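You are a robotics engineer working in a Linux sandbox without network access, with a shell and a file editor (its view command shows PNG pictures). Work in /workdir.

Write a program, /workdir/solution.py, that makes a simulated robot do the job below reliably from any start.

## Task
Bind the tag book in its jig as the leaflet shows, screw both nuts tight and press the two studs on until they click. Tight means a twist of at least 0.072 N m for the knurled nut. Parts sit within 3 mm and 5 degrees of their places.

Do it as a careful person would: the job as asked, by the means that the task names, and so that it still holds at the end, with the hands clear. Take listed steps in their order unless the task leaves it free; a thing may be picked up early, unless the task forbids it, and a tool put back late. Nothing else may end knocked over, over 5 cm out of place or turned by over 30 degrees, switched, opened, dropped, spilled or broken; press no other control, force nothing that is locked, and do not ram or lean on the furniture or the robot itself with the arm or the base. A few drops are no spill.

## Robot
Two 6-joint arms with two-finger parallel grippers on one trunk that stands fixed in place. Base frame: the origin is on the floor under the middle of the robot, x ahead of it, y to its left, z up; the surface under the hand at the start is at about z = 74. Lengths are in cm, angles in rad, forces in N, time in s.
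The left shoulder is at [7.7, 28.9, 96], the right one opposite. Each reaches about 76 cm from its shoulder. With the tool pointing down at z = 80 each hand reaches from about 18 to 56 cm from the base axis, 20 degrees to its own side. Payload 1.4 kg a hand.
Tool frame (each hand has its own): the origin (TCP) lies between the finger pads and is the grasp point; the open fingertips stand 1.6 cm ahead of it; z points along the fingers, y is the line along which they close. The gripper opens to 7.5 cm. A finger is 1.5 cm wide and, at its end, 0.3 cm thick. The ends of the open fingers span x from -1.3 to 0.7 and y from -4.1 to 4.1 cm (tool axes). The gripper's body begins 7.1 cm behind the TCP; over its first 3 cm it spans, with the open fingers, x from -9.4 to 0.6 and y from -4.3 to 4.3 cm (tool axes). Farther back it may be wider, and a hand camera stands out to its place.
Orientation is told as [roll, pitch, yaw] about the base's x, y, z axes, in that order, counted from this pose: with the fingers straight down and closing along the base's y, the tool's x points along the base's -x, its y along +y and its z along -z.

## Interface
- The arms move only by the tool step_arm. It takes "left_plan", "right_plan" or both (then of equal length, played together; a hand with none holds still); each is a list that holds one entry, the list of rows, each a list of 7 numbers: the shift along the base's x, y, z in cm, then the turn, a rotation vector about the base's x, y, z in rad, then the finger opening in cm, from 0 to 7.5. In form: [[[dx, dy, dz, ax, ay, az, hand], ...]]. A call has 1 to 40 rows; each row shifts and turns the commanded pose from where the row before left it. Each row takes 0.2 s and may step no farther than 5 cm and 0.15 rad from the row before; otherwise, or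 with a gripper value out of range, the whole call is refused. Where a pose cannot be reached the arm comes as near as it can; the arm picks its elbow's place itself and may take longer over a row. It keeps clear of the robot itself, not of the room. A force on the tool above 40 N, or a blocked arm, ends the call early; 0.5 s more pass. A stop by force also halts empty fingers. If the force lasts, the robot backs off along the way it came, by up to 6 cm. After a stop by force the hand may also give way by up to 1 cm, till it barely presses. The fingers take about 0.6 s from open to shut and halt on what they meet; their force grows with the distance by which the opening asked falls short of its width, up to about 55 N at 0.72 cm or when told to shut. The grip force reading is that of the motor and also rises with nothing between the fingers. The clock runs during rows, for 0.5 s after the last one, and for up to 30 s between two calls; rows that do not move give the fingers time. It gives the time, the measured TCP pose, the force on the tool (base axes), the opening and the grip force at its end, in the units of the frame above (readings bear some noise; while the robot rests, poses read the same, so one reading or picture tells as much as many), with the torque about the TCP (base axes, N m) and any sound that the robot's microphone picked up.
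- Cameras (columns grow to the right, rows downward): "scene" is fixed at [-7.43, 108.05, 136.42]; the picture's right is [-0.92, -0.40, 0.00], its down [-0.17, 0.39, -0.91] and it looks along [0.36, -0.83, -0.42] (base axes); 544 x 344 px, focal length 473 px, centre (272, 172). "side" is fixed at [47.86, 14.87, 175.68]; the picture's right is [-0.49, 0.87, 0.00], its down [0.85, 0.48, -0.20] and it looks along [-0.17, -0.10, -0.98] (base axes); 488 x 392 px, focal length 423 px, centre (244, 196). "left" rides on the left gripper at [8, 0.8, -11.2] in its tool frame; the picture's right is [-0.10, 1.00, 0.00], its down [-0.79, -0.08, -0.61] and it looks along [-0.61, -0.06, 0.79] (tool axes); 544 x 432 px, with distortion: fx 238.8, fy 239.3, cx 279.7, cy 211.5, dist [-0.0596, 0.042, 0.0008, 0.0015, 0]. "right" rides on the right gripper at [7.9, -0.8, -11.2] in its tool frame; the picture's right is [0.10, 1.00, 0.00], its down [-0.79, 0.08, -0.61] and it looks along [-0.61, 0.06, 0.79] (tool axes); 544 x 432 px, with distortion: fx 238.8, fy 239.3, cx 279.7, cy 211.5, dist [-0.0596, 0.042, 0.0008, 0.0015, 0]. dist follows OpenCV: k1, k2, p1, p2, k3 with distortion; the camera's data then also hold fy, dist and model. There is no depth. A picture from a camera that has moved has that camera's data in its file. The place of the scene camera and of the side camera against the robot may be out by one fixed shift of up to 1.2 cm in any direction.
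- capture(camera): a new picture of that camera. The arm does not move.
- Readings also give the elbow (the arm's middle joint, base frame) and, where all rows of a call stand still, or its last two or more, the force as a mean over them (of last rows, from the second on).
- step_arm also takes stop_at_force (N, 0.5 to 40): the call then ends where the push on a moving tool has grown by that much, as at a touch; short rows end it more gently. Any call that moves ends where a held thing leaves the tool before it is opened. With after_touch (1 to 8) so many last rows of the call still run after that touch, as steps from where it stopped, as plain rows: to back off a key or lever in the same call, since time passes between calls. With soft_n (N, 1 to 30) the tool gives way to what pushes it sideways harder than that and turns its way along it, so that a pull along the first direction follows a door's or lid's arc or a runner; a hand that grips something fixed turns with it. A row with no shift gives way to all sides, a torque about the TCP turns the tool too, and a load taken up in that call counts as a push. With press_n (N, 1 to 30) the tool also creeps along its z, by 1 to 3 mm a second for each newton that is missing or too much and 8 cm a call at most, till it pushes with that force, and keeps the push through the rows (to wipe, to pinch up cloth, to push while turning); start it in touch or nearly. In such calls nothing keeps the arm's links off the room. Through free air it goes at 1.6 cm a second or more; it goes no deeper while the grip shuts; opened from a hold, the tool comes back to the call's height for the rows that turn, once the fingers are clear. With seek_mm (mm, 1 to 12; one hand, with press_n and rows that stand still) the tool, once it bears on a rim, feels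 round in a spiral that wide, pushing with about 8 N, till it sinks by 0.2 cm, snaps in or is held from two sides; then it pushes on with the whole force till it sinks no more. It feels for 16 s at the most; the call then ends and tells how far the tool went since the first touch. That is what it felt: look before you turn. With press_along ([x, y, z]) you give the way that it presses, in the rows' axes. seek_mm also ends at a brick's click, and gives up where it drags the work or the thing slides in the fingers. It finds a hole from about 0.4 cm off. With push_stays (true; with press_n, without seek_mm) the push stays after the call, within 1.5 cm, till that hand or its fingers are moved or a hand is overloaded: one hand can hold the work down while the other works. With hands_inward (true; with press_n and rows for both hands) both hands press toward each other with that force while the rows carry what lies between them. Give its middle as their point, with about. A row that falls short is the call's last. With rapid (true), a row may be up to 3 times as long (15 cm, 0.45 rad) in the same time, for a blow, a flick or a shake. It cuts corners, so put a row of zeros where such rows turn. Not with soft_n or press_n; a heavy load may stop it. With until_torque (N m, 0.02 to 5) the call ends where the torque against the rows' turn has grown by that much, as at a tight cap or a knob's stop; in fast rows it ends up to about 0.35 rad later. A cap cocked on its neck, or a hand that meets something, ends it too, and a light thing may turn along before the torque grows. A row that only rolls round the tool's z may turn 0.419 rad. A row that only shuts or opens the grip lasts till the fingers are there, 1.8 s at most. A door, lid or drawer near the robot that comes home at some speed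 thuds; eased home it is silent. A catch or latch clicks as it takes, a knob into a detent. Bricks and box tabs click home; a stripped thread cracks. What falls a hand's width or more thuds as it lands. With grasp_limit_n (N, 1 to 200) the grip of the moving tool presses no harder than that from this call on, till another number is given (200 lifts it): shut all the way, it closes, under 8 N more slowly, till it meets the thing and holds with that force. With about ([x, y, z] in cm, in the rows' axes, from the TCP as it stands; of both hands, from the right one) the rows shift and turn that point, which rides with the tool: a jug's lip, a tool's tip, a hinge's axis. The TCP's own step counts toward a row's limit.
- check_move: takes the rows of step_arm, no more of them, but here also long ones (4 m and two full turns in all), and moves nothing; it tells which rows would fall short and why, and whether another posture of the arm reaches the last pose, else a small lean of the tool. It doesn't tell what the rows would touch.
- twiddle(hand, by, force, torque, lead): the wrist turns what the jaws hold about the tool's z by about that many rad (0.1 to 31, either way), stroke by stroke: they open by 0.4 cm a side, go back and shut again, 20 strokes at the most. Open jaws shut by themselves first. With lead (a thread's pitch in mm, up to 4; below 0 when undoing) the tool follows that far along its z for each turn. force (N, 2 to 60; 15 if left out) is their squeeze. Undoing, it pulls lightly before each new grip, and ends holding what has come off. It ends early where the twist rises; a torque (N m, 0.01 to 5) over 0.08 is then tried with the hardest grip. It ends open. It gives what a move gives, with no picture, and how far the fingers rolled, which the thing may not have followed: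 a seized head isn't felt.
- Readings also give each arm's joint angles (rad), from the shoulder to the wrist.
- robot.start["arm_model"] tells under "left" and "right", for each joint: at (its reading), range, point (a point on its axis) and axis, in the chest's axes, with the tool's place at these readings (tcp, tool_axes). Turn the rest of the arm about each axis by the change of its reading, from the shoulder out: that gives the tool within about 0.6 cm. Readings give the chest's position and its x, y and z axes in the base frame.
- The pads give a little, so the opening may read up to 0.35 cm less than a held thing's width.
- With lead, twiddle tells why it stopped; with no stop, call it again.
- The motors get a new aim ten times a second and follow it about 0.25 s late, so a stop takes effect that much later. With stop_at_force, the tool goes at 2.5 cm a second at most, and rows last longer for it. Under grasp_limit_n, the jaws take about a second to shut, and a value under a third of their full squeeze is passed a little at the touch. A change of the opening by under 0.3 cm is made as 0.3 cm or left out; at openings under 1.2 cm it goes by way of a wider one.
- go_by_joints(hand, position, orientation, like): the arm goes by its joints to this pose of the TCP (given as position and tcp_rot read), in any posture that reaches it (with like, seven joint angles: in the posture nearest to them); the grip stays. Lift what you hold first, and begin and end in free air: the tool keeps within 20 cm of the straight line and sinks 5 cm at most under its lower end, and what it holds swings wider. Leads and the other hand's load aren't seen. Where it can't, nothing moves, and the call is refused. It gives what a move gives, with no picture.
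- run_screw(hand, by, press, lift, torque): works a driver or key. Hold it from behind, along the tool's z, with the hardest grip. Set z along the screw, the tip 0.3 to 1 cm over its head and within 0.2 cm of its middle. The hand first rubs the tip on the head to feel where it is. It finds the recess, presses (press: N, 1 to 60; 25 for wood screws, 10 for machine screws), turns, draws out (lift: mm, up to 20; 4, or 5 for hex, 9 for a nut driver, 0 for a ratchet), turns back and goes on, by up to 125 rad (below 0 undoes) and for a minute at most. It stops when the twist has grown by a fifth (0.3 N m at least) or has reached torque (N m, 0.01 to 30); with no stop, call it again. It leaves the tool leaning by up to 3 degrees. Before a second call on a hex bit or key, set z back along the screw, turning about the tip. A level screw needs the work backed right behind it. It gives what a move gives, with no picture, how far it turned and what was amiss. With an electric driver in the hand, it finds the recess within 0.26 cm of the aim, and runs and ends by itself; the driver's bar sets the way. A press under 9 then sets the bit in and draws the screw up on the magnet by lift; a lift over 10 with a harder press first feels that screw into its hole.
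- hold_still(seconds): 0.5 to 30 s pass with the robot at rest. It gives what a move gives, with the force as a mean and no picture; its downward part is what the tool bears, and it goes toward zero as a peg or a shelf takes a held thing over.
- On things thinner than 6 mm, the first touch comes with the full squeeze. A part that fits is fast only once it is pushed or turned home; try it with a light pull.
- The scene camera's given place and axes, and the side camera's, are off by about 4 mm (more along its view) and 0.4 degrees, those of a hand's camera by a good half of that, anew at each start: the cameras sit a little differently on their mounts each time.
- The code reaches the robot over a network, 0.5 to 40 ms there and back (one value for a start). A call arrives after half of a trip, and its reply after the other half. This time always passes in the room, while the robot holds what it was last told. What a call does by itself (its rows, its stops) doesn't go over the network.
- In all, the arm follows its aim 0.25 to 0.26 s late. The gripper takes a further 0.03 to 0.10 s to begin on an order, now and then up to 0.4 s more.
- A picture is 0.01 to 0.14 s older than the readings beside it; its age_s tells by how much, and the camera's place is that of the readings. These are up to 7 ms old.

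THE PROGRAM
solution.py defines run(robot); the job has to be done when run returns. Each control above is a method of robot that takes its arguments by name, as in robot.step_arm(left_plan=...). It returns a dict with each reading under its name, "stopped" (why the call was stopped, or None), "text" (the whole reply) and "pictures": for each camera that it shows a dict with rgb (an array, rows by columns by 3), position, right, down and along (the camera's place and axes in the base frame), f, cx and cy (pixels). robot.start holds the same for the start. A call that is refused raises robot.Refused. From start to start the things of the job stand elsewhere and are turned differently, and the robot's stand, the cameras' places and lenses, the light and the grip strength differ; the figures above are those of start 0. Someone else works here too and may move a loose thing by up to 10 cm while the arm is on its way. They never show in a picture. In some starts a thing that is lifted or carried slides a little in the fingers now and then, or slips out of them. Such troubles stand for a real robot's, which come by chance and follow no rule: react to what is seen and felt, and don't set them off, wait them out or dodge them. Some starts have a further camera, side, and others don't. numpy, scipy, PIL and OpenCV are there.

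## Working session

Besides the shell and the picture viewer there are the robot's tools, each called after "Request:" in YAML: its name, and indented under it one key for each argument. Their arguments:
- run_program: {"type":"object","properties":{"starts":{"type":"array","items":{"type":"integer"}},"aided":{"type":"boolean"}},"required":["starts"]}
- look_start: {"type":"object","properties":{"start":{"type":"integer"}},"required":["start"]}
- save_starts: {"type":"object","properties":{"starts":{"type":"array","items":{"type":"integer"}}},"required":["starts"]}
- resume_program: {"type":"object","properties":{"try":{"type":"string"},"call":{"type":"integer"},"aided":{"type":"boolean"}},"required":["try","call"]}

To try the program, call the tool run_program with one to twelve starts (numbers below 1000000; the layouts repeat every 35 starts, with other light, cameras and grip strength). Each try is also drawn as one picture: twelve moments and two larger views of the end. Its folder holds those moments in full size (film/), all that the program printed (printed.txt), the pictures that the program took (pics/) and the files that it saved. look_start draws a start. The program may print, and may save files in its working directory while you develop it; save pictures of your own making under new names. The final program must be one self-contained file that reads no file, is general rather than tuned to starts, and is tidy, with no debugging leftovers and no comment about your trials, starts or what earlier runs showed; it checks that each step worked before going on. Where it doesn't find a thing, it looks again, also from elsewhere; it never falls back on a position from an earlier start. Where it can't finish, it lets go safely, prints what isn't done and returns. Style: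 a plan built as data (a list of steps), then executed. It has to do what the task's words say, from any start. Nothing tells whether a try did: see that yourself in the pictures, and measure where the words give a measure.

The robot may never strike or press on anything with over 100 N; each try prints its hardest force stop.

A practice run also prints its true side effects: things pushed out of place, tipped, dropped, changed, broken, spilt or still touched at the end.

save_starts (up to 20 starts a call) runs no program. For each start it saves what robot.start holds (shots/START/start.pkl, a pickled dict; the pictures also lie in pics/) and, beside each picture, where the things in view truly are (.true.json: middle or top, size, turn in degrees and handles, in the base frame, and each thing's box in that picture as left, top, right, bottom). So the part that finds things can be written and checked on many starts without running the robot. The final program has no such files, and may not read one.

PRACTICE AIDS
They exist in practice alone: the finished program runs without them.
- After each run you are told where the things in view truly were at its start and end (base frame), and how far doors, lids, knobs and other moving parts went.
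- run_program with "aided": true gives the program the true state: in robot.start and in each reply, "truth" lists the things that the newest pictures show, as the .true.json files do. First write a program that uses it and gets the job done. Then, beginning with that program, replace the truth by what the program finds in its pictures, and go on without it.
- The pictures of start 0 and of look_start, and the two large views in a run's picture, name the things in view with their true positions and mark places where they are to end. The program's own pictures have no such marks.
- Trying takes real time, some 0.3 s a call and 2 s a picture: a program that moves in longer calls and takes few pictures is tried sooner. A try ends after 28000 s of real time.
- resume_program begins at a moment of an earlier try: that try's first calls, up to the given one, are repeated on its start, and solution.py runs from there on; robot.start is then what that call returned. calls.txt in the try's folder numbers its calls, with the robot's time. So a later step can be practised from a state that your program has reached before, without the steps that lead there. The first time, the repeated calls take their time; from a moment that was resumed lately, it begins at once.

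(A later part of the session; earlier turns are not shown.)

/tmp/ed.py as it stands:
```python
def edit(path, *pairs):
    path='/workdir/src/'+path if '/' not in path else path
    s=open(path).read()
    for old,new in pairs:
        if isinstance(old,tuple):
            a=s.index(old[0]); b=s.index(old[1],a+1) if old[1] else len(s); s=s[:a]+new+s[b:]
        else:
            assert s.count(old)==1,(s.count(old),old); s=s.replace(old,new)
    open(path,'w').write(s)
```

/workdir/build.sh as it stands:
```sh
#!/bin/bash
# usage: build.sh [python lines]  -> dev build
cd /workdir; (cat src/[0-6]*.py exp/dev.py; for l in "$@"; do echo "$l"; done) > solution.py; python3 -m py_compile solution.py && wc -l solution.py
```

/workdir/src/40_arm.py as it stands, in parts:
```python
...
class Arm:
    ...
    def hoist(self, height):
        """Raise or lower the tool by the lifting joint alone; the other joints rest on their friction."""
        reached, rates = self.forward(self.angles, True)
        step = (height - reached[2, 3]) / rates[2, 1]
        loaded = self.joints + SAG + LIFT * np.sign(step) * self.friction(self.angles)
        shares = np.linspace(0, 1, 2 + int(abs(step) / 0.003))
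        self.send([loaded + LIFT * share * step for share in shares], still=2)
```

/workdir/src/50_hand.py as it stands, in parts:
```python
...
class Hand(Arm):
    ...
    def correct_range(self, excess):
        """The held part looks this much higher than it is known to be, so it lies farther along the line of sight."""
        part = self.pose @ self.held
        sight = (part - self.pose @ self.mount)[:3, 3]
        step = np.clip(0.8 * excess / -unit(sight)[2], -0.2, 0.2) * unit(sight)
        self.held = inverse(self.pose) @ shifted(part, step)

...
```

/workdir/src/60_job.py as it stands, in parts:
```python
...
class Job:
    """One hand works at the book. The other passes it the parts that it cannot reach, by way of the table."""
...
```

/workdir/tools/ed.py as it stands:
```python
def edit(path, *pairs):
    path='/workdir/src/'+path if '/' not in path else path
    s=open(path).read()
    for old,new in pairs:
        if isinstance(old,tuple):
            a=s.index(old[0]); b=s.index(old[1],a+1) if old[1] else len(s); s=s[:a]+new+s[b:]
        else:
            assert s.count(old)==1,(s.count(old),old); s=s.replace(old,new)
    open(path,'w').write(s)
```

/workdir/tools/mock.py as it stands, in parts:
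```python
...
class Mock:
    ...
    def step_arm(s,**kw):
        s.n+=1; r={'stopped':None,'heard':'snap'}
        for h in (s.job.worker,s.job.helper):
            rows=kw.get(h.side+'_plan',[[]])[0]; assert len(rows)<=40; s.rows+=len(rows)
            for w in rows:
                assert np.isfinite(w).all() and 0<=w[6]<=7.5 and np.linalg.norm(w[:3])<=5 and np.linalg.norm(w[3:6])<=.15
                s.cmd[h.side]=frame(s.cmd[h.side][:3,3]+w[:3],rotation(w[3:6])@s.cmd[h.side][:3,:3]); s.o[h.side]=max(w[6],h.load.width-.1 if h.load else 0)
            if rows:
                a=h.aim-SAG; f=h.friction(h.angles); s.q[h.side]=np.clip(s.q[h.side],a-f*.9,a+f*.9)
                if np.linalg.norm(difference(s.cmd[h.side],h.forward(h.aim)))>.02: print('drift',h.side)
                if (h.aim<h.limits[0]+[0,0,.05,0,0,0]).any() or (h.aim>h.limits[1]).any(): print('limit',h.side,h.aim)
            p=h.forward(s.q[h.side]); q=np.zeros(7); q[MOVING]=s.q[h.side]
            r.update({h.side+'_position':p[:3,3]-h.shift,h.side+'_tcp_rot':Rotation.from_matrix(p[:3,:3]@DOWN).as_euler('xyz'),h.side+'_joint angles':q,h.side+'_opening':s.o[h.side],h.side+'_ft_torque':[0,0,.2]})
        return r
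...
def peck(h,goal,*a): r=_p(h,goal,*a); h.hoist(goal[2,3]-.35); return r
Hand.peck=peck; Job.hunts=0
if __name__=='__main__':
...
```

```bash
cd /workdir/tools; python - <<'EOF'
from ed import edit
edit('/workdir/tools/mock.py',("[0,0,.2]","[0,0,.3 if s.n%17<2 else .1]"),("Hand.peck=peck;","_s=Job.slips_on\ndef slips(j,goal,*a): h=j.worker.held; _s(j,goal,*a); j.worker.correct_range(.1); j.worker.held=h; j.worker.hoist(goal[2,3]-.35); return True\nJob.slips_on=slips\nHand.peck=peck;"))
EOF
timeout 500 python mock.py 8 029:79 029:48 2>&1 | tail; cd ..; ./build.sh "MOST=1400"
```

```text
029:79 ['46l', '182l', '203l', '50r', '28r', '6r'] rows 3296 cpu 5
029:48 ['47l', '112l', '136l', '27l', '31r', '6r'] rows 2647 cpu 4
1636 solution.py
```

Request:
run_program:
  starts: [39,45,62,114,124,121,137,116,106,111,122,129]
  aided: true

```text
start 39: the program ran to its end; ended at 1442 s after 817 calls; force stops 0; side effects: none; picture: runs/034_start39/film.png
truly, at the start (base frame, cm): spacer bar middle [55.7, 36.1, 75.0], turned -93.0 degrees; pink page middle [56.0, 24.9, 76.0], turned -89.0 degrees; spacer bar middle [46.5, -31.6, 75.0], turned -95.0 degrees; cream page middle [47.2, -20.4, 76.0], turned -94.0 degrees; spacer bar middle [46.5, 35.9, 75.0], turned -87.0 degrees; gold page middle [46.8, 24.7, 76.0], turned -89.0 degrees; spacer bar middle [55.7, -32.2, 75.0], turned -89.0 degrees; teal front cover middle [56.4, -21.0, 75.9], turned -94.0 degrees; knurled nut middle [62.0, 22.0, 75.3], turned -89.0 degrees; knurled nut middle [62.6, -18.4, 75.3], turned -94.0 degrees; red rose stud middle [62.5, 28.6, 75.6], turned -89.0 degrees; blue jewel stud middle [62.6, -24.9, 75.3], turned -94.0 degrees; cover tray middle [53.1, -24.8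, 74.7], turned -94.0 degrees; page tray middle [52.9, 28.8, 74.7], turned -89.0 degrees; back cover middle [57.0, 1.0, 78.2], turned -90.0 degrees; binding jig middle [57.0, 1.0, 74.8], turned -90.0 degrees
truly, at the end (base frame, cm): spacer bar middle [56.8, 6.4, 77.3], turned 91.0 degrees; pink page middle [56.9, 1.0, 77.1], turned -89.0 degrees; spacer bar middle [56.8, 6.4, 76.2], turned 91.0 degrees; cream page middle [56.9, 1.1, 78.2], turned -89.0 degrees; spacer bar middle [56.8, 6.4, 78.4], turned -89.0 degrees; gold page middle [57.0, 1.1, 79.3], turned -88.0 degrees; spacer bar middle [56.8, 6.4, 79.5], turned -88.0 degrees; teal front cover middle [57.0, 1.1, 80.3], turned -88.0 degrees; knurled nut middle [58.7, 6.4, 80.9], turned -84.0 degrees; knurled nut middle [54.9, 6.3, 80.9], turned -57.0 degrees; red rose stud middle [57.0, 1.5, 81.2], turned -116.0 degrees; blue jewel stud middle [57.1, -2.9, 80.9], turned -70.0 degrees; cover tray middle [53.1, -24.8, 74.7], turned -94.0 degrees; page tray middle [52.9, 28.8, 74.7], turned -89.0 degrees
While trying to thread the first spacer bar: the spacer bar does not sit where it should
done 817
2982 s

start 45: the program ran to its end; ended at 1378 s after 761 calls; force stops 0; side effects: none; picture: runs/034_start45/film.png
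truly, at the start (base frame, cm): spacer bar middle [47.1, 39.2, 75.0], turned -89.0 degrees; pink page middle [48.0, 28.1, 76.0], turned -85.0 degrees; spacer bar middle [38.6, -27.1, 75.0], turned -91.0 degrees; cream page middle [38.6, -15.9, 76.0], turned -90.0 degrees; spacer bar middle [37.9, 38.4, 75.0], turned -83.0 degrees; gold page middle [38.8, 27.3, 76.0], turned -85.0 degrees; spacer bar middle [47.8, -27.1, 75.0], turned -85.0 degrees; teal front cover middle [47.8, -15.9, 75.9], turned -90.0 degrees; knurled nut middle [54.2, 25.6, 75.3], turned -85.0 degrees; knurled nut middle [53.8, -13.0, 75.3], turned -90.0 degrees; red rose stud middle [54.4, 32.1, 75.6], turned -85.0 degrees; blue jewel stud middle [54.3, -19.5, 75.3], turned -90.0 degrees; back cover middle [47.0, 6.0, 78.2], turned -90.0 degrees; binding jig middle [47.0, 6.0, 74.8], turned -90.0 degrees; cover tray middle [44.8, -19.9, 74.7], turned -90.0 degrees; page tray middle [44.7, 31.8, 74.7], turned -85.0 degrees
truly, at the end (base frame, cm): spacer bar middle [47.1, 11.2, 77.3], turned -89.0 degrees; pink page middle [47.1, 6.0, 77.1], turned -89.0 degrees; spacer bar middle [47.1, 11.3, 79.5], turned -90.0 degrees; cream page middle [47.1, 5.9, 78.2], turned -90.0 degrees; spacer bar middle [47.1, 11.3, 78.4], turned -90.0 degrees; gold page middle [47.1, 6.0, 79.3], turned -90.0 degrees; spacer bar middle [47.1, 11.2, 76.2], turned -90.0 degrees; teal front cover middle [47.1, 6.0, 80.3], turned -90.0 degrees; knurled nut middle [49.0, 11.3, 80.9], turned -108.0 degrees; knurled nut middle [45.2, 11.3, 80.9], turned -54.0 degrees; red rose stud middle [47.1, 6.3, 81.2], turned -118.0 degrees; blue jewel stud middle [47.1, 2.0, 80.9], turned -45.0 degrees; cover tray middle [44.8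, -19.9, 74.7], turned -90.0 degrees; page tray middle [44.7, 31.8, 74.7], turned -85.0 degrees; pink t-shirt middle [61.5, 60.7, 76.2], its own corners (two of the hem, then the upper outer ends) [[63.8, 55.6, 74.3], [60.9, 61.1, 74.2], [67.7, 63.9, 74.1], [50.0, 56.3, 74.1]], the middle of its top edge [58.0, 65.2, 74.2], 22% lying open
done 761
2618 s

start 62: the program ran to its end; ended at 1526 s after 872 calls; force stops 0; side effects: none; picture: runs/034_start62/film.png
truly, at the start (base frame, cm): spacer bar middle [49.9, 25.3, 75.0], turned -82.0 degrees; pink page middle [52.3, 14.4, 76.0], turned -78.0 degrees; spacer bar middle [42.4, -42.8, 75.0], turned -94.0 degrees; cream page middle [42.9, -31.6, 76.0], turned -93.0 degrees; spacer bar middle [40.9, 23.4, 75.0], turned -76.0 degrees; gold page middle [43.3, 12.5, 76.0], turned -78.0 degrees; spacer bar middle [51.6, -43.3, 75.0], turned -88.0 degrees; teal front cover middle [52.1, -32.1, 75.9], turned -93.0 degrees; knurled nut middle [58.7, 12.7, 75.3], turned -78.0 degrees; knurled nut middle [58.3, -29.4, 75.3], turned -93.0 degrees; red rose stud middle [58.0, 19.2, 75.6], turned -78.0 degrees; blue jewel stud middle [58.4, -35.9, 75.3], turned -93.0 degrees; page tray middle [48.5, 17.7, 74.7], turned -78.0 degrees; cover tray middle [48.9, -35.9, 74.7], turned -93.0 degrees; pink t-shirt middle [66.5, 45.7, 76.2], its own corners (two of the hem, then the upper outer ends) [[68.8, 40.6, 74.3], [65.9, 46.1, 74.2], [72.7, 48.9, 74.1], [55.0, 41.3, 74.1]], the middle of its top edge [63.0, 50.2, 74.2], 22% lying open
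truly, at the end (base frame, cm): spacer bar middle [52.1, -3.7, 78.4], turned -90.0 degrees; pink page middle [52.1, -9.0, 77.1], turned -90.0 degrees; spacer bar middle [52.1, -3.7, 79.5], turned 89.0 degrees; cream page middle [52.0, -9.0, 78.2], turned -90.0 degrees; spacer bar middle [52.0, -3.7, 77.3], turned -90.0 degrees; gold page middle [52.0, -9.0, 79.3], turned -91.0 degrees; spacer bar middle [52.0, -3.7, 76.2], turned -90.0 degrees; teal front cover middle [52.1, -9.0, 80.3], turned -90.0 degrees; knurled nut middle [50.1, -3.7, 80.9], turned -129.0 degrees; knurled nut middle [53.9, -3.7, 80.9], turned -75.0 degrees; red rose stud middle [52.1, -8.6, 81.2], turned -120.0 degrees; blue jewel stud middle [52.1, -13.0, 80.9], turned -65.0 degrees; cover tray middle [48.9, -35.9, 74.7], turned -93.0 degrees; back cover middle [52.0, -9.0, 78.2], turned -90.0 degrees; binding jig middle [52.0, -9.0, 74.8], turned -90.0 degrees; page tray middle [48.5, 17.7, 74.7], turned -78.0 degrees
done 872
3235 s

start 114: the program ran to its end; ended at 1021 s after 592 calls; force stops 0; side effects: book gold is still touched; picture: runs/034_start114/film.png
truly, at the start (base frame, cm): spacer bar middle [55.6, 27.1, 75.0], turned -91.0 degrees; pink page middle [56.3, 15.9, 76.0], turned -87.0 degrees; spacer bar middle [46.2, -38.5, 75.0], turned -93.0 degrees; cream page middle [46.6, -27.3, 76.0], turned -92.0 degrees; spacer bar middle [46.4, 26.6, 75.0], turned -85.0 degrees; gold page middle [47.1, 15.4, 76.0], turned -87.0 degrees; spacer bar middle [55.4, -38.8, 75.0], turned -87.0 degrees; teal front cover middle [55.8, -27.6, 75.9], turned -92.0 degrees; knurled nut middle [62.4, 13.3, 75.3], turned -87.0 degrees; knurled nut middle [61.9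, -24.9, 75.3], turned -92.0 degrees; red rose stud middle [62.7, 19.8, 75.6], turned -87.0 degrees; blue jewel stud middle [62.2, -31.4, 75.3], turned -92.0 degrees; cover tray middle [52.7, -31.5, 74.7], turned -92.0 degrees; page tray middle [53.0, 19.7, 74.7], turned -87.0 degrees; back cover middle [57.0, -4.0, 78.2], turned -90.0 degrees; binding jig middle [57.0, -4.0, 74.8], turned -90.0 degrees
truly, at the end (base frame, cm): spacer bar middle [58.0, 0.8, 77.3], turned -91.0 degrees; pink page middle [57.9, -4.5, 77.1], turned -91.0 degrees; spacer bar middle [46.2, -38.5, 75.0], turned -93.0 degrees; cream page middle [45.6, -5.4, 74.5], turned -115.0 degrees; spacer bar middle [46.4, 26.6, 75.0], turned -85.0 degrees; gold page middle [46.7, 15.5, 76.0], turned -87.0 degrees; spacer bar middle [58.0, 0.7, 76.2], turned -91.0 degrees; teal front cover middle [55.8, -27.6, 75.9], turned -92.0 degrees; knurled nut middle [62.4, 13.3, 75.3], turned -87.0 degrees; knurled nut middle [61.9, -24.9, 75.3], turned -92.0 degrees; red rose stud middle [62.7, 19.8, 75.6], turned -87.0 degrees; blue jewel stud middle [62.2, -31.4, 75.3], turned -92.0 degrees; back cover middle [57.7, -4.5, 78.2], turned -92.0 degrees; binding jig middle [57.7, -4.5, 74.8], turned -92.0 degrees; page tray middle [53.0, 19.7, 74.7], turned -87.0 degrees; cover tray middle [52.7, -31.5, 74.7], turned -92.0 degrees
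While trying to thread the pink page: the left arm stopped: stopped in row 6 (left hand): the held thing left the tool; the commanded pose is now the measured one
While trying to thread the pink page: the left arm stopped: stopped in row 8 (left hand): the held thing left the tool; the commanded pose is now the measured one
While trying to thread the cream page: the left arm stopped: stopped in row 6 (left hand): the held thing left the tool; the commanded pose is now the measured one
While trying to thread the cream page: no cream page is to be seen
While trying to thread the cream page: the cream page is not between the fingers
While trying to thread the cream page: the cream page is not between the fingers
While trying to thread the cream page: the cream page is not between the fingers
done 592
1579 s

start 124: the program ran to its end; ended at 1451 s after 787 calls; force stops 0; side effects: none; picture: runs/034_start124/film.png
truly, at the start (base frame, cm): spacer bar middle [50.2, 44.3, 75.0], turned -83.0 degrees; pink page middle [52.3, 33.3, 76.0], turned -79.0 degrees; spacer bar middle [43.1, -21.3, 75.0], turned -94.0 degrees; cream page middle [43.7, -10.1, 76.0], turned -93.0 degrees; spacer bar middle [41.2, 42.6, 75.0], turned -77.0 degrees; gold page middle [43.3, 31.6, 76.0], turned -79.0 degrees; spacer bar middle [52.3, -21.7, 75.0], turned -88.0 degrees; teal front cover middle [52.9, -10.5, 75.9], turned -93.0 degrees; knurled nut middle [58.8, 31.6, 75.3], turned -79.0 degrees; knurled nut middle [59.0, -7.8, 75.3], turned -93.0 degrees; red rose stud middle [58.2, 38.1, 75.6], turned -79.0 degrees; blue jewel stud middle [59.2, -14.3, 75.3], turned -93.0 degrees; page tray middle [48.6, 36.7, 74.7], turned -79.0 degrees; cover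 tray middle [49.7, -14.4, 74.7], turned -93.0 degrees
truly, at the end (base frame, cm): spacer bar middle [52.0, 16.3, 77.3], turned -90.0 degrees; pink page middle [52.1, 11.0, 77.1], turned -89.0 degrees; spacer bar middle [52.1, 16.3, 79.5], turned -90.0 degrees; cream page middle [52.1, 11.0, 78.2], turned -90.0 degrees; spacer bar middle [52.0, 16.3, 78.4], turned -89.0 degrees; gold page middle [52.1, 11.0, 79.3], turned -90.0 degrees; spacer bar middle [52.0, 16.3, 76.2], turned -89.0 degrees; teal front cover middle [52.1, 11.0, 80.3], turned -90.0 degrees; knurled nut middle [54.0, 16.3, 80.9], turned -115.0 degrees; knurled nut middle [50.2, 16.3, 80.9], turned -72.0 degrees; red rose stud middle [52.1, 11.3, 81.2], turned -110.0 degrees; blue jewel stud middle [52.1, 7.0, 80.9], turned -56.0 degrees; page tray middle [48.6, 36.7, 74.7], turned -79.0 degrees; cover tray middle [49.7, -14.4, 74.7], turned -93.0 degrees; back cover middle [52.0, 11.0, 78.2], turned -90.0 degrees; binding jig middle [52.0, 11.0, 74.8], turned -90.0 degrees
While trying to screw the near nut tight: the nut is not between the fingers
done 787
2748 s

start 121: the program ran to its end; ended at 1609 s after 925 calls; force stops 0; side effects: none; picture: runs/034_start121/film.png
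truly, at the start (base frame, cm): spacer bar middle [44.8, 25.0, 75.0], turned -91.0 degrees; pink page middle [45.4, 13.8, 76.0], turned -87.0 degrees; spacer bar middle [36.7, -39.6, 75.0], turned -101.0 degrees; cream page middle [38.6, -28.6, 76.0], turned -100.0 degrees; spacer bar middle [35.6, 24.5, 75.0], turned -85.0 degrees; gold page middle [36.2, 13.4, 76.0], turned -87.0 degrees; spacer bar middle [45.7, -41.3, 75.0], turned -95.0 degrees; teal front cover middle [47.7, -30.2, 75.9], turned -100.0 degrees; knurled nut middle [51.5, 11.1, 75.3], turned -87.0 degrees; knurled nut middle [54.1, -28.3, 75.3], turned -100.0 degrees; red rose stud middle [51.9, 17.7, 75.6], turned -87.0 degrees; blue jewel stud middle [53.5, -34.8, 75.3], turned -100.0 degrees; back cover middle [47.0, -9.0, 78.2], turned -90.0 degrees; binding jig middle [47.0, -9.0, 74.8], turned -90.0 degrees; page tray middle [42.2, 17.7, 74.7], turned -87.0 degrees; cover tray middle [44.0, -33.6, 74.7], turned -100.0 degrees
truly, at the end (base frame, cm): spacer bar middle [47.1, -3.7, 77.3], turned -90.0 degrees; pink page middle [47.0, -9.0, 77.1], turned -90.0 degrees; spacer bar middle [47.1, -3.7, 79.5], turned 91.0 degrees; cream page middle [47.1, -9.0, 78.2], turned -90.0 degrees; spacer bar middle [47.1, -3.7, 78.4], turned -90.0 degrees; gold page middle [47.1, -9.0, 79.3], turned -90.0 degrees; spacer bar middle [47.1, -3.7, 76.2], turned 90.0 degrees; teal front cover middle [47.2, -9.0, 80.3], turned -89.0 degrees; knurled nut middle [48.9, -3.7, 80.9], turned -123.0 degrees; knurled nut middle [45.1, -3.7, 80.9], turned -126.0 degrees; red rose stud middle [47.2, -8.6, 81.2], turned -130.0 degrees; blue jewel stud middle [47.3, -13.0, 80.9], turned -70.0 degrees; cover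 tray middle [44.0, -33.6, 74.7], turned -100.0 degrees; back cover middle [47.0, -9.0, 78.2], turned -90.0 degrees; binding jig middle [47.0, -9.0, 74.8], turned -90.0 degrees; page tray middle [42.2, 17.7, 74.7], turned -87.0 degrees
done 925
3246 s

start 137: the program ran to its end; ended at 1595 s after 910 calls; force stops 0; side effects: none; picture: runs/034_start137/film.png
truly, at the start (base frame, cm): spacer bar middle [42.6, 28.0, 75.0], turned -92.0 degrees; pink page middle [43.0, 16.8, 76.0], turned -88.0 degrees; spacer bar middle [33.2, -37.5, 75.0], turned -94.0 degrees; cream page middle [33.8, -26.3, 76.0], turned -93.0 degrees; spacer bar middle [33.4, 27.7, 75.0], turned -86.0 degrees; gold page middle [33.8, 16.5, 76.0], turned -88.0 degrees; spacer bar middle [42.3, -38.1, 75.0], turned -88.0 degrees; teal front cover middle [43.0, -26.9, 75.9], turned -93.0 degrees; knurled nut middle [49.0, 14.0, 75.3], turned -88.0 degrees; knurled nut middle [49.2, -24.2, 75.3], turned -93.0 degrees; red rose stud middle [49.5, 20.6, 75.6], turned -88.0 degrees; blue jewel stud middle [49.3, -30.8, 75.3], turned -93.0 degrees; back cover middle [42.0, -4.0, 78.2], turned -90.0 degrees; cover tray middle [39.8, -30.7, 74.7], turned -93.0 degrees; binding jig middle [42.0, -4.0, 74.8], turned -90.0 degrees; page tray middle [39.8, 20.7, 74.7], turned -88.0 degrees
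truly, at the end (base frame, cm): spacer bar middle [42.1, 1.3, 78.4], turned -91.0 degrees; pink page middle [42.1, -4.0, 77.1], turned -90.0 degrees; spacer bar middle [42.1, 1.3, 77.3], turned 90.0 degrees; cream page middle [42.0, -4.0, 78.2], turned -91.0 degrees; spacer bar middle [42.1, 1.3, 79.5], turned -91.0 degrees; gold page middle [42.0, -4.0, 79.3], turned -91.0 degrees; spacer bar middle [42.1, 1.3, 76.2], turned -90.0 degrees; teal front cover middle [42.1, -3.9, 80.3], turned -90.0 degrees; knurled nut middle [40.2, 1.3, 80.9], turned -121.0 degrees; knurled nut middle [44.0, 1.3, 80.9], turned -43.0 degrees; red rose stud middle [42.1, -3.6, 81.2], turned -142.0 degrees; blue jewel stud middle [42.1, -7.9, 80.9], turned -61.0 degrees; cover tray middle [39.8, -30.7, 74.7], turned -93.0 degrees; page tray middle [39.8, 20.7, 74.7], turned -88.0 degrees; pink t-shirt middle [56.5, 50.7, 76.2], its own corners (two of the hem, then the upper outer ends) [[58.8, 45.6, 74.3], [55.9, 51.1, 74.2], [62.7, 53.9, 74.1], [45.0, 46.3, 74.1]], the middle of its top edge [53.0, 55.2, 74.2], 22% lying open; back cover middle [42.1, -4.0, 78.2], turned -90.0 degrees
While trying to press on the rose stud: the rose stud could not be picked up
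done 910
3111 s

start 116: the program ran to its end; ended at 1417 s after 772 calls; force stops 0; side effects: none; picture: runs/034_start116/film.png
truly, at the start (base frame, cm): spacer bar middle [41.0, 36.7, 75.0], turned -94.0 degrees; pink page middle [41.0, 25.5, 76.0], turned -90.0 degrees; spacer bar middle [30.7, -33.9, 75.0], turned -101.0 degrees; cream page middle [32.7, -22.9, 76.0], turned -100.0 degrees; spacer bar middle [31.8, 36.7, 75.0], turned -88.0 degrees; gold page middle [31.8, 25.5, 76.0], turned -90.0 degrees; spacer bar middle [39.8, -35.6, 75.0], turned -95.0 degrees; teal front cover middle [41.8, -24.5, 75.9], turned -100.0 degrees; knurled nut middle [47.0, 22.5, 75.3], turned -90.0 degrees; knurled nut middle [48.2, -22.6, 75.3], turned -100.0 degrees; red rose stud middle [47.7, 29.0, 75.6], turned -90.0 degrees; blue jewel stud middle [47.6, -29.1, 75.3], turned -100.0 degrees; cover tray middle [38.1, -27.9, 74.7], turned -100.0 degrees; page tray middle [38.0, 29.5, 74.7], turned -90.0 degrees; back cover middle [42.0, 1.0, 78.2], turned -90.0 degrees; binding jig middle [42.0, 1.0, 74.8], turned -90.0 degrees
truly, at the end (base frame, cm): spacer bar middle [42.1, 6.3, 78.4], turned 91.0 degrees; pink page middle [42.1, 1.0, 77.1], turned -89.0 degrees; spacer bar middle [42.1, 6.3, 77.3], turned 91.0 degrees; cream page middle [42.2, 1.0, 78.2], turned -89.0 degrees; spacer bar middle [42.1, 6.4, 79.5], turned -90.0 degrees; gold page middle [42.1, 1.0, 79.3], turned -89.0 degrees; spacer bar middle [42.1, 6.3, 76.2], turned 91.0 degrees; teal front cover middle [42.1, 1.1, 80.3], turned -90.0 degrees; knurled nut middle [40.1, 6.3, 80.9], turned -124.0 degrees; knurled nut middle [43.9, 6.3, 80.9], turned -55.0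 degrees; red rose stud middle [42.1, 1.4, 81.2], turned -128.0 degrees; blue jewel stud middle [42.1, -2.9, 80.9], turned -64.0 degrees; cover tray middle [38.1, -27.9, 74.7], turned -100.0 degrees; page tray middle [38.0, 29.5, 74.7], turned -90.0 degrees; pink t-shirt middle [56.5, 55.7, 76.2], its own corners (two of the hem, then the upper outer ends) [[58.8, 50.6, 74.3], [55.9, 56.1, 74.2], [62.7, 58.9, 74.1], [45.0, 51.3, 74.1]], the middle of its top edge [53.0, 60.2, 74.2], 22% lying open; back cover middle [42.0, 1.0, 78.2], turned -90.0 degrees
done 772
2761 s

start 106: the program ran to its end; ended at 1515 s after 847 calls; force stops 0; side effects: none; picture: runs/034_start106/film.png
truly, at the start (base frame, cm): spacer bar middle [52.0, 30.6, 75.0], turned -99.0 degrees; pink page middle [51.1, 19.5, 76.0], turned -95.0 degrees; spacer bar middle [41.6, -35.4, 75.0], turned -103.0 degrees; cream page middle [43.9, -24.4, 76.0], turned -102.0 degrees; spacer bar middle [42.9, 31.4, 75.0], turned -93.0 degrees; gold page middle [41.9, 20.2, 76.0], turned -95.0 degrees; spacer bar middle [50.6, -37.3, 75.0], turned -97.0 degrees; teal front cover middle [52.9, -26.3, 75.9], turned -102.0 degrees; knurled nut middle [56.8, 16.0, 75.3], turned -95.0 degrees; knurled nut middle [59.4, -24.6, 75.3], turned -102.0 degrees; red rose stud middle [58.0, 22.4, 75.6], turned -95.0 degrees; blue jewel stud middle [58.6, -31.1, 75.3], turned -102.0 degrees; cover tray middle [49.2, -29.6, 74.7], turned -102.0 degrees; back cover middle [52.0, -4.0, 78.2], turned -90.0 degrees; page tray middle [48.4, 23.7, 74.7], turned -95.0 degrees; binding jig middle [52.0, -4.0, 74.8], turned -90.0 degrees
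truly, at the end (base frame, cm): spacer bar middle [52.0, 1.3, 76.2], turned 90.0 degrees; pink page middle [52.0, -4.0, 77.1], turned -91.0 degrees; spacer bar middle [52.1, 1.3, 79.5], turned 90.0 degrees; cream page middle [52.0, -4.0, 78.2], turned -90.0 degrees; spacer bar middle [52.1, 1.3, 77.3], turned -91.0 degrees; gold page middle [52.1, -4.0, 79.3], turned -90.0 degrees; spacer bar middle [52.1, 1.3, 78.4], turned 90.0 degrees; teal front cover middle [52.1, -4.0, 80.3], turned -90.0 degrees; knurled nut middle [54.0, 1.3, 80.9], turned -114.0 degrees; knurled nut middle [50.2, 1.3, 80.9], turned -88.0 degrees; red rose stud middle [52.1, -3.6, 81.2], turned -139.0 degrees; blue jewel stud middle [52.1, -8.0, 80.9], turned -75.0 degrees; cover tray middle [49.2, -29.6, 74.7], turned -102.0 degrees; page tray middle [48.4, 23.7, 74.7], turned -95.0 degrees; back cover middle [52.0, -4.0, 78.2], turned -90.0 degrees; binding jig middle [52.0, -4.0, 74.8], turned -90.0 degrees
While trying to thread the front cover: the left arm stopped: stopped in row 6 (left hand): the held thing left the tool; the commanded pose is now the measured one
done 847
3028 s

start 111: the program ran to its end; ended at 1390 s after 778 calls; force stops 0; side effects: none; picture: runs/034_start111/film.png
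truly, at the start (base frame, cm): spacer bar middle [50.3, 39.5, 75.0], turned -88.0 degrees; pink page middle [51.5, 28.4, 76.0], turned -84.0 degrees; spacer bar middle [43.1, -28.9, 75.0], turned -93.0 degrees; cream page middle [43.6, -17.7, 76.0], turned -92.0 degrees; spacer bar middle [41.1, 38.5, 75.0], turned -82.0 degrees; gold page middle [42.4, 27.4, 76.0], turned -84.0 degrees; spacer bar middle [52.3, -29.3, 75.0], turned -87.0 degrees; teal front cover middle [52.8, -18.1, 75.9], turned -92.0 degrees; knurled nut middle [57.8, 26.1, 75.3], turned -84.0 degrees; knurled nut middle [58.9, -15.4, 75.3], turned -92.0 degrees; red rose stud middle [57.8, 32.7, 75.6], turned -84.0 degrees; blue jewel stud middle [59.1, -21.9, 75.3], turned -92.0 degrees; page tray middle [48.1, 32.0, 74.7], turned -84.0 degrees; cover tray middle [49.6, -22.0, 74.7], turned -92.0 degrees
truly, at the end (base frame, cm): spacer bar middle [52.0, 11.3, 77.3], turned -89.0 degrees; pink page middle [52.1, 6.0, 77.1], turned -89.0 degrees; spacer bar middle [52.1, 11.3, 79.5], turned 90.0 degrees; cream page middle [52.0, 6.0, 78.2], turned -90.0 degrees; spacer bar middle [52.1, 11.3, 78.4], turned -90.0 degrees; gold page middle [52.1, 6.0, 79.3], turned -90.0 degrees; spacer bar middle [52.0, 11.3, 76.2], turned -90.0 degrees; teal front cover middle [52.2, 6.0, 80.3], turned -89.0 degrees; knurled nut middle [53.9, 11.3, 80.9], turned -128.0 degrees; knurled nut middle [50.1, 11.3, 80.9], turned -36.0 degrees; red rose stud middle [52.1, 6.3, 81.2], turned -114.0 degrees; blue jewel stud middle [52.2, 2.0, 80.9], turned -49.0 degrees; cover tray middle [49.6, -22.0, 74.7], turned -92.0 degrees; page tray middle [48.1, 32.0, 74.7], turned -84.0 degrees
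done 778
2631 s

start 122: the program ran to its end; ended at 1591 s after 915 calls; force stops 0; side effects: none; picture: runs/034_start122/film.png
truly, at the start (base frame, cm): spacer bar middle [54.6, 29.5, 75.0], turned -89.0 degrees; pink page middle [55.5, 18.3, 76.0], turned -85.0 degrees; spacer bar middle [47.4, -37.2, 75.0], turned -89.0 degrees; cream page middle [46.9, -26.0, 76.0], turned -88.0 degrees; spacer bar middle [45.4, 28.7, 75.0], turned -83.0 degrees; gold page middle [46.3, 17.5, 76.0], turned -85.0 degrees; spacer bar middle [56.6, -36.8, 75.0], turned -83.0 degrees; teal front cover middle [56.1, -25.6, 75.9], turned -88.0 degrees; knurled nut middle [61.7, 15.8, 75.3], turned -85.0 degrees; knurled nut middle [62.0, -22.4, 75.3], turned -88.0 degrees; red rose stud middle [61.8, 22.4, 75.6], turned -85.0 degrees; blue jewel stud middle [62.8, -28.9, 75.3], turned -88.0 degrees; cover tray middle [53.3, -29.7, 74.7], turned -88.0 degrees; page tray middle [52.2, 22.0, 74.7], turned -85.0 degrees; back cover middle [57.0, -4.0, 78.2], turned -90.0 degrees; binding jig middle [57.0, -4.0, 74.8], turned -90.0 degrees
truly, at the end (base frame, cm): spacer bar middle [56.9, 1.4, 77.3], turned -90.0 degrees; pink page middle [56.9, -3.9, 77.1], turned -89.0 degrees; spacer bar middle [56.9, 1.4, 79.5], turned -90.0 degrees; cream page middle [57.0, -3.9, 78.2], turned -90.0 degrees; spacer bar middle [57.0, 1.4, 78.4], turned -90.0 degrees; gold page middle [57.0, -3.9, 79.3], turned -90.0 degrees; spacer bar middle [56.9, 1.4, 76.2], turned -89.0 degrees; teal front cover middle [57.0, -3.9, 80.3], turned -89.0 degrees; knurled nut middle [58.8, 1.4, 80.9], turned -151.0 degrees; knurled nut middle [55.0, 1.4, 80.9], turned -111.0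 degrees; red rose stud middle [57.0, -3.5, 81.2], turned -122.0 degrees; blue jewel stud middle [57.1, -7.9, 80.9], turned -65.0 degrees; cover tray middle [53.3, -29.7, 74.7], turned -88.0 degrees; page tray middle [52.2, 22.0, 74.7], turned -85.0 degrees; back cover middle [57.0, -3.9, 78.2], turned -90.0 degrees; binding jig middle [56.9, -3.9, 74.8], turned -90.0 degrees
done 915
4017 s

start 129: the program ran to its end; ended at 1382 s after 758 calls; force stops 0; side effects: none; picture: runs/034_start129/film.png
truly, at the start (base frame, cm): spacer bar middle [47.9, 39.8, 75.0], turned -89.0 degrees; pink page middle [49.0, 28.6, 76.0], turned -85.0 degrees; spacer bar middle [34.6, -26.1, 75.0], turned -105.0 degrees; cream page middle [37.3, -15.2, 76.0], turned -104.0 degrees; spacer bar middle [38.8, 39.0, 75.0], turned -83.0 degrees; gold page middle [39.8, 27.8, 76.0], turned -85.0 degrees; spacer bar middle [43.5, -28.4, 75.0], turned -99.0 degrees; teal front cover middle [46.3, -17.5, 75.9], turned -104.0 degrees; knurled nut middle [55.2, 26.2, 75.3], turned -85.0 degrees; knurled nut middle [52.8, -16.1, 75.3], turned -104.0 degrees; red rose stud middle [55.3, 32.7, 75.6], turned -85.0 degrees; blue jewel stud middle [51.7, -22.5, 75.3], turned -104.0 degrees; back cover middle [47.0, 6.0, 78.2], turned -90.0 degrees; binding jig middle [47.0, 6.0, 74.8], turned -90.0 degrees; cover tray middle [42.4, -20.6, 74.7], turned -104.0 degrees; page tray middle [45.6, 32.3, 74.7], turned -85.0 degrees
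truly, at the end (base frame, cm): spacer bar middle [47.0, 11.3, 76.2], turned -89.0 degrees; pink page middle [47.1, 6.0, 77.1], turned -89.0 degrees; spacer bar middle [47.1, 11.3, 79.5], turned -89.0 degrees; cream page middle [47.2, 5.9, 78.2], turned -89.0 degrees; spacer bar middle [47.1, 11.3, 77.3], turned -89.0 degrees; gold page middle [47.1, 6.0, 79.3], turned -89.0 degrees; spacer bar middle [47.1, 11.3, 78.4], turned 91.0 degrees; teal front cover middle [47.1, 6.0, 80.3], turned -89.0 degrees; knurled nut middle [48.9, 11.2, 80.9], turned -85.0 degrees; knurled nut middle [45.1, 11.2, 80.9], turned -43.0 degrees; red rose stud middle [47.1, 6.3, 81.2], turned -119.0 degrees; blue jewel stud middle [47.2, 2.0, 80.9], turned -56.0 degrees; cover tray middle [42.4, -20.6, 74.7], turned -104.0 degrees; page tray middle [45.6, 32.3, 74.7], turned -85.0 degrees; pink t-shirt middle [61.5, 60.7, 76.2], its own corners (two of the hem, then the upper outer ends) [[63.8, 55.6, 74.3], [60.9, 61.1, 74.2], [67.7, 63.9, 74.1], [50.0, 56.3, 74.1]], the middle of its top edge [58.0, 65.2, 74.2], 22% lying open; back cover middle [47.0, 5.9, 78.2], turned -90.0 degrees
done 758
2687 s
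```

```bash
cd /workdir; cp -r src old/src034; cd tools; python sm.py 034 | sed 's/| pics.*//' | cut -c1-520
```

```text
106 |0@0 |1@26 0 s0 z0.4/0.90 |2@59 0 s5 z1.5/0.95 |3@95 0 s0 z0.2/0.94 |4@130 1 s7 z1.6/0.94 |5@190 0 s0 z0.1/0.87 |6@244 0 s3 z1.4/0.90 |7@274 0 s0 z0.4/0.84 |8@325 T366 none 0 s2 z1.2/0.93 |9@407 ^1.2 in-3.8 N6.13/0.30-0.16 z-0.1/0.95 |10@560 in-3.9 N6.20/0.29-0.15 z0.4/0.87 |11@728 ^1.3 in-3.9 P18snap z0.5/0.75 |12@791 ^1.7 in-4.2 P18snap z0.9/0.90 |13@841 |14@847 
111 |0@0 |1@28 0 s1 z1.1/0.94 |2@79 0 s0 z1.6/0.97 |3@104 0 s2 z0.9/0.90 |4@136 0 s0 z1.4/0.96 |5@193 0 s0 z0.5/0.91 |6@221 0 s3 z1.2/0.90 |7@247 1 s8 z-0.1/0.87 |8@302 0 s1 z1.5/0.96 |9@353 in-3.3 N6.19/0.25-0.14 z0.1/0.97 |10@514 in-3.5 N6.11/0.28-0.10 z0.4/0.94 |11@663 in-4.1 P18snap z0.9/0.82 |12@703 in-3.9 P18snap z2.7/0.90 |13@772 |14@778 
114 |0@0 |1@28 0 s7 z3.0/0.91 |2@109 T119 none T136 none 0 s0 z2.2/0.93 |3@173 0 s0 z0.6/0.91 |4@203 T234 none T311 none T431 none T529 none T592 |5@592 
116 |0@0 |1@26 0 s0 z0.4/0.83 |2@84 0 s0 z2.5/0.87 |3@119 0 s0 z-0.0/0.80 |4@172 0 s1 z3.0/0.86 |5@229 0 s0 z-0.1/0.71 |6@255 1 s0 z2.4/0.82 |7@288 0 s0 z0.2/0.68 |8@318 0 s9 z1.4/0.86 |9@385 in-5.0 N6.17/0.31-0.12 z-0.5/0.98 |10@530 ^1.5 in-3.9 N6.17/0.24-0.10 z0.7/0.94 |11@660 in-4.2 P18snap z1.6/0.82 |12@705 ^0.2 ^0.2 ^0.3 in-4.3 P18snap z0.8/0.95 |13@766 |14@772 
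121 |0@0 |1@28 1 s3 z0.7/0.88 |2@86 0 s0 z1.5/0.92 |3@114 0 s2 z0.3/0.90 |4@145 0 s0 z1.5/0.93 |5@195 0 s0 z-0.0/0.87 |6@222 0 s0 z1.5/0.87 |7@249 1 s0 z0.6/0.90 |8@302 0 s3 z1.2/0.93 |9@361 ^0.9 ^0.5 in-4.0 N6.16/0.23-0.13 z0.3/0.97 |10@522 ^-6.1 in-3.3 in-2.7 ^-6.1 ^-7.1 ^2.4 ^1.5 ^-0.6 in-4.8 N6.16/0.22-0.10 z0.4/0.98 |11@799 ^1.0 in-3.6 P18snap z2.2/0.75 |12@870 ^1.0 in-4.5 P18snap z3.1/0.84 |13@919 |14@925 
122 |0@0 |1@26 0 s0 z0.0/0.96 |2@78 0 s0 z1.3/0.97 |3@110 0 s0 z0.4/0.96 |4@139 0 s1 z1.6/0.97 |5@205 0 s0 z0.6/0.78 |6@231 1 s0 z1.1/0.92 |7@264 0 s0 z0.5/0.85 |8@314 0 s!12 0 s!12 0 s9 z1.2/0.92 |9@429 ^0.5 in-4.1 N6.30/0.32-0.19 z0.0/0.95 |10@614 in-4.0 N6.29/0.36-0.15 z0.1/0.98 |11@798 ^1.1 in-4.2 P18snap z1.2/0.93 |12@871 in-4.7 P18snap z1.2/0.84 |13@909 |14@915 
124 |0@0 |1@28 1 s0 z0.3/0.94 |2@82 0 s0 z1.4/0.97 |3@109 0 s5 z0.3/0.90 |4@142 2 s0 z1.7/0.99 |5@199 0 s2 z0.9/0.79 |6@236 0 s0 z1.7/0.91 |7@264 0 s2 z0.3/0.90 |8@318 0 s6 z1.2/0.94 |9@373 in-3.2 N6.20/0.24-0.13 z0.1/0.94 |10@488 T512 none in-3.1 N6.20/0.26-0.11 z1.2/0.95 |11@671 in-4.1 P18snap z0.4/0.78 |12@707 in-3.9 P18snap z1.3/0.95 |13@781 |14@787 
129 |0@0 |1@28 0 s0 z0.4/0.85 |2@66 0 s0 z1.2/0.97 |3@98 0 s0 z0.5/0.96 |4@132 0 s0 z1.8/0.99 |5@179 0 s0 z0.3/0.86 |6@234 0 s0 z1.2/0.91 |7@263 2 s0 z0.4/0.89 |8@320 1 s9 z1.0/0.96 |9@377 in-2.9 N6.11/0.28-0.12 z0.3/0.95 |10@489 ^1.2 in-4.1 N6.11/0.28-0.12 z0.4/0.97 |11@643 in-3.6 P21snap z0.4/0.88 |12@688 in-3.6 P18snap z2.4/0.90 |13@752 |14@758 
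137 |0@0 |1@28 0 s0 z1.3/0.96 |2@77 0 s0 z1.7/0.96 |3@104 1 s1 z0.6/0.89 |4@157 1 s0 z1.4/0.97 |5@208 0 s0 z0.9/0.81 |6@241 0 s0 z1.0/0.87 |7@270 0 s0 z0.4/0.84 |8@300 !3 1 s3 z1.0/0.97 |9@363 in-3.4 N6.17/0.26-0.11 z-0.1/0.95 |10@505 ^0.5 ^0.9 in-3.5 N6.17/0.22-0.10 z0.1/0.92 |11@632 T700 none ^2.5 ^2.5 ^2.4 ^2.4 ^2.5 ^2.5 ^2.5 ^-1.9 in-2.0 P18snap z0.9/0.56 |12@817 ^0.6 ^0.1 ^0.3 ^0.1 ^0.2 ^0.3 in-4.4 P18snap z1.3/0.95 |13@904 |14@910 
39 |0@0 |1@28 1 s7 z6.9/0.85 T92 z5.5/0.93 z2.5/0.92 |2@110 0 s2 z2.0/0.95 |3@146 0 s5 z0.7/0.90 |4@182 0 s0 z1.3/1.00 |5@232 0 s0 z-0.2/0.91 |6@261 0 s0 z0.7/0.90 |7@289 0 s0 z2.4/0.81 |8@345 0 s0 z1.2/0.87 |9@392 ^1.0 in-4.1 N6.01/0.26-0.12 z-0.4/0.95 |10@561 in-3.8 N6.12/0.27-0.13 z0.2/0.92 |11@730 in-3.4 P18snap z0.5/0.95 |12@768 in-4.1 P18snap z1.7/0.98 |13@811 |14@817 
45 |0@0 |1@28 0 s7 z1.2/0.95 |2@91 0 s1 z1.7/0.96 |3@119 1 s2 z0.4/0.89 |4@149 2 s1 z1.5/0.94 |5@210 0 s1 z0.4/0.84 |6@242 0 s1 z1.3/0.88 |7@270 0 s0 z0.5/0.86 |8@320 0 s7 z1.9/0.94 |9@378 in-3.2 N6.17/0.28-0.12 z0.0/0.95 |10@494 in-3.8 N6.17/0.21-0.11 z0.2/0.90 |11@634 in-4.4 P18snap z0.6/0.74 |12@671 ^1.1 in-4.3 P18snap z1.5/0.88 |13@755 |14@761 
62 |0@0 |1@28 0 s2 z0.6/0.96 |2@86 0 s0 z1.5/0.98 |3@114 0 s0 z0.2/0.91 |4@143 1 s3 z1.5/0.91 |5@196 0 s0 z0.4/0.93 |6@227 0 s0 z1.1/0.93 |7@259 0 s3 z-0.3/0.79 |8@320 1 s1 z0.6/0.97 |9@376 in-3.5 N6.20/0.29-0.18 z0.4/0.98 |10@576 ^0.5 in-3.6 N6.26/0.29-0.15 z0.4/0.98 |11@748 in-3.6 P18snap z0.3/0.77 |12@820 ^1.3 in-4.2 P18snap z1.0/0.90 |13@866 |14@872 
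```

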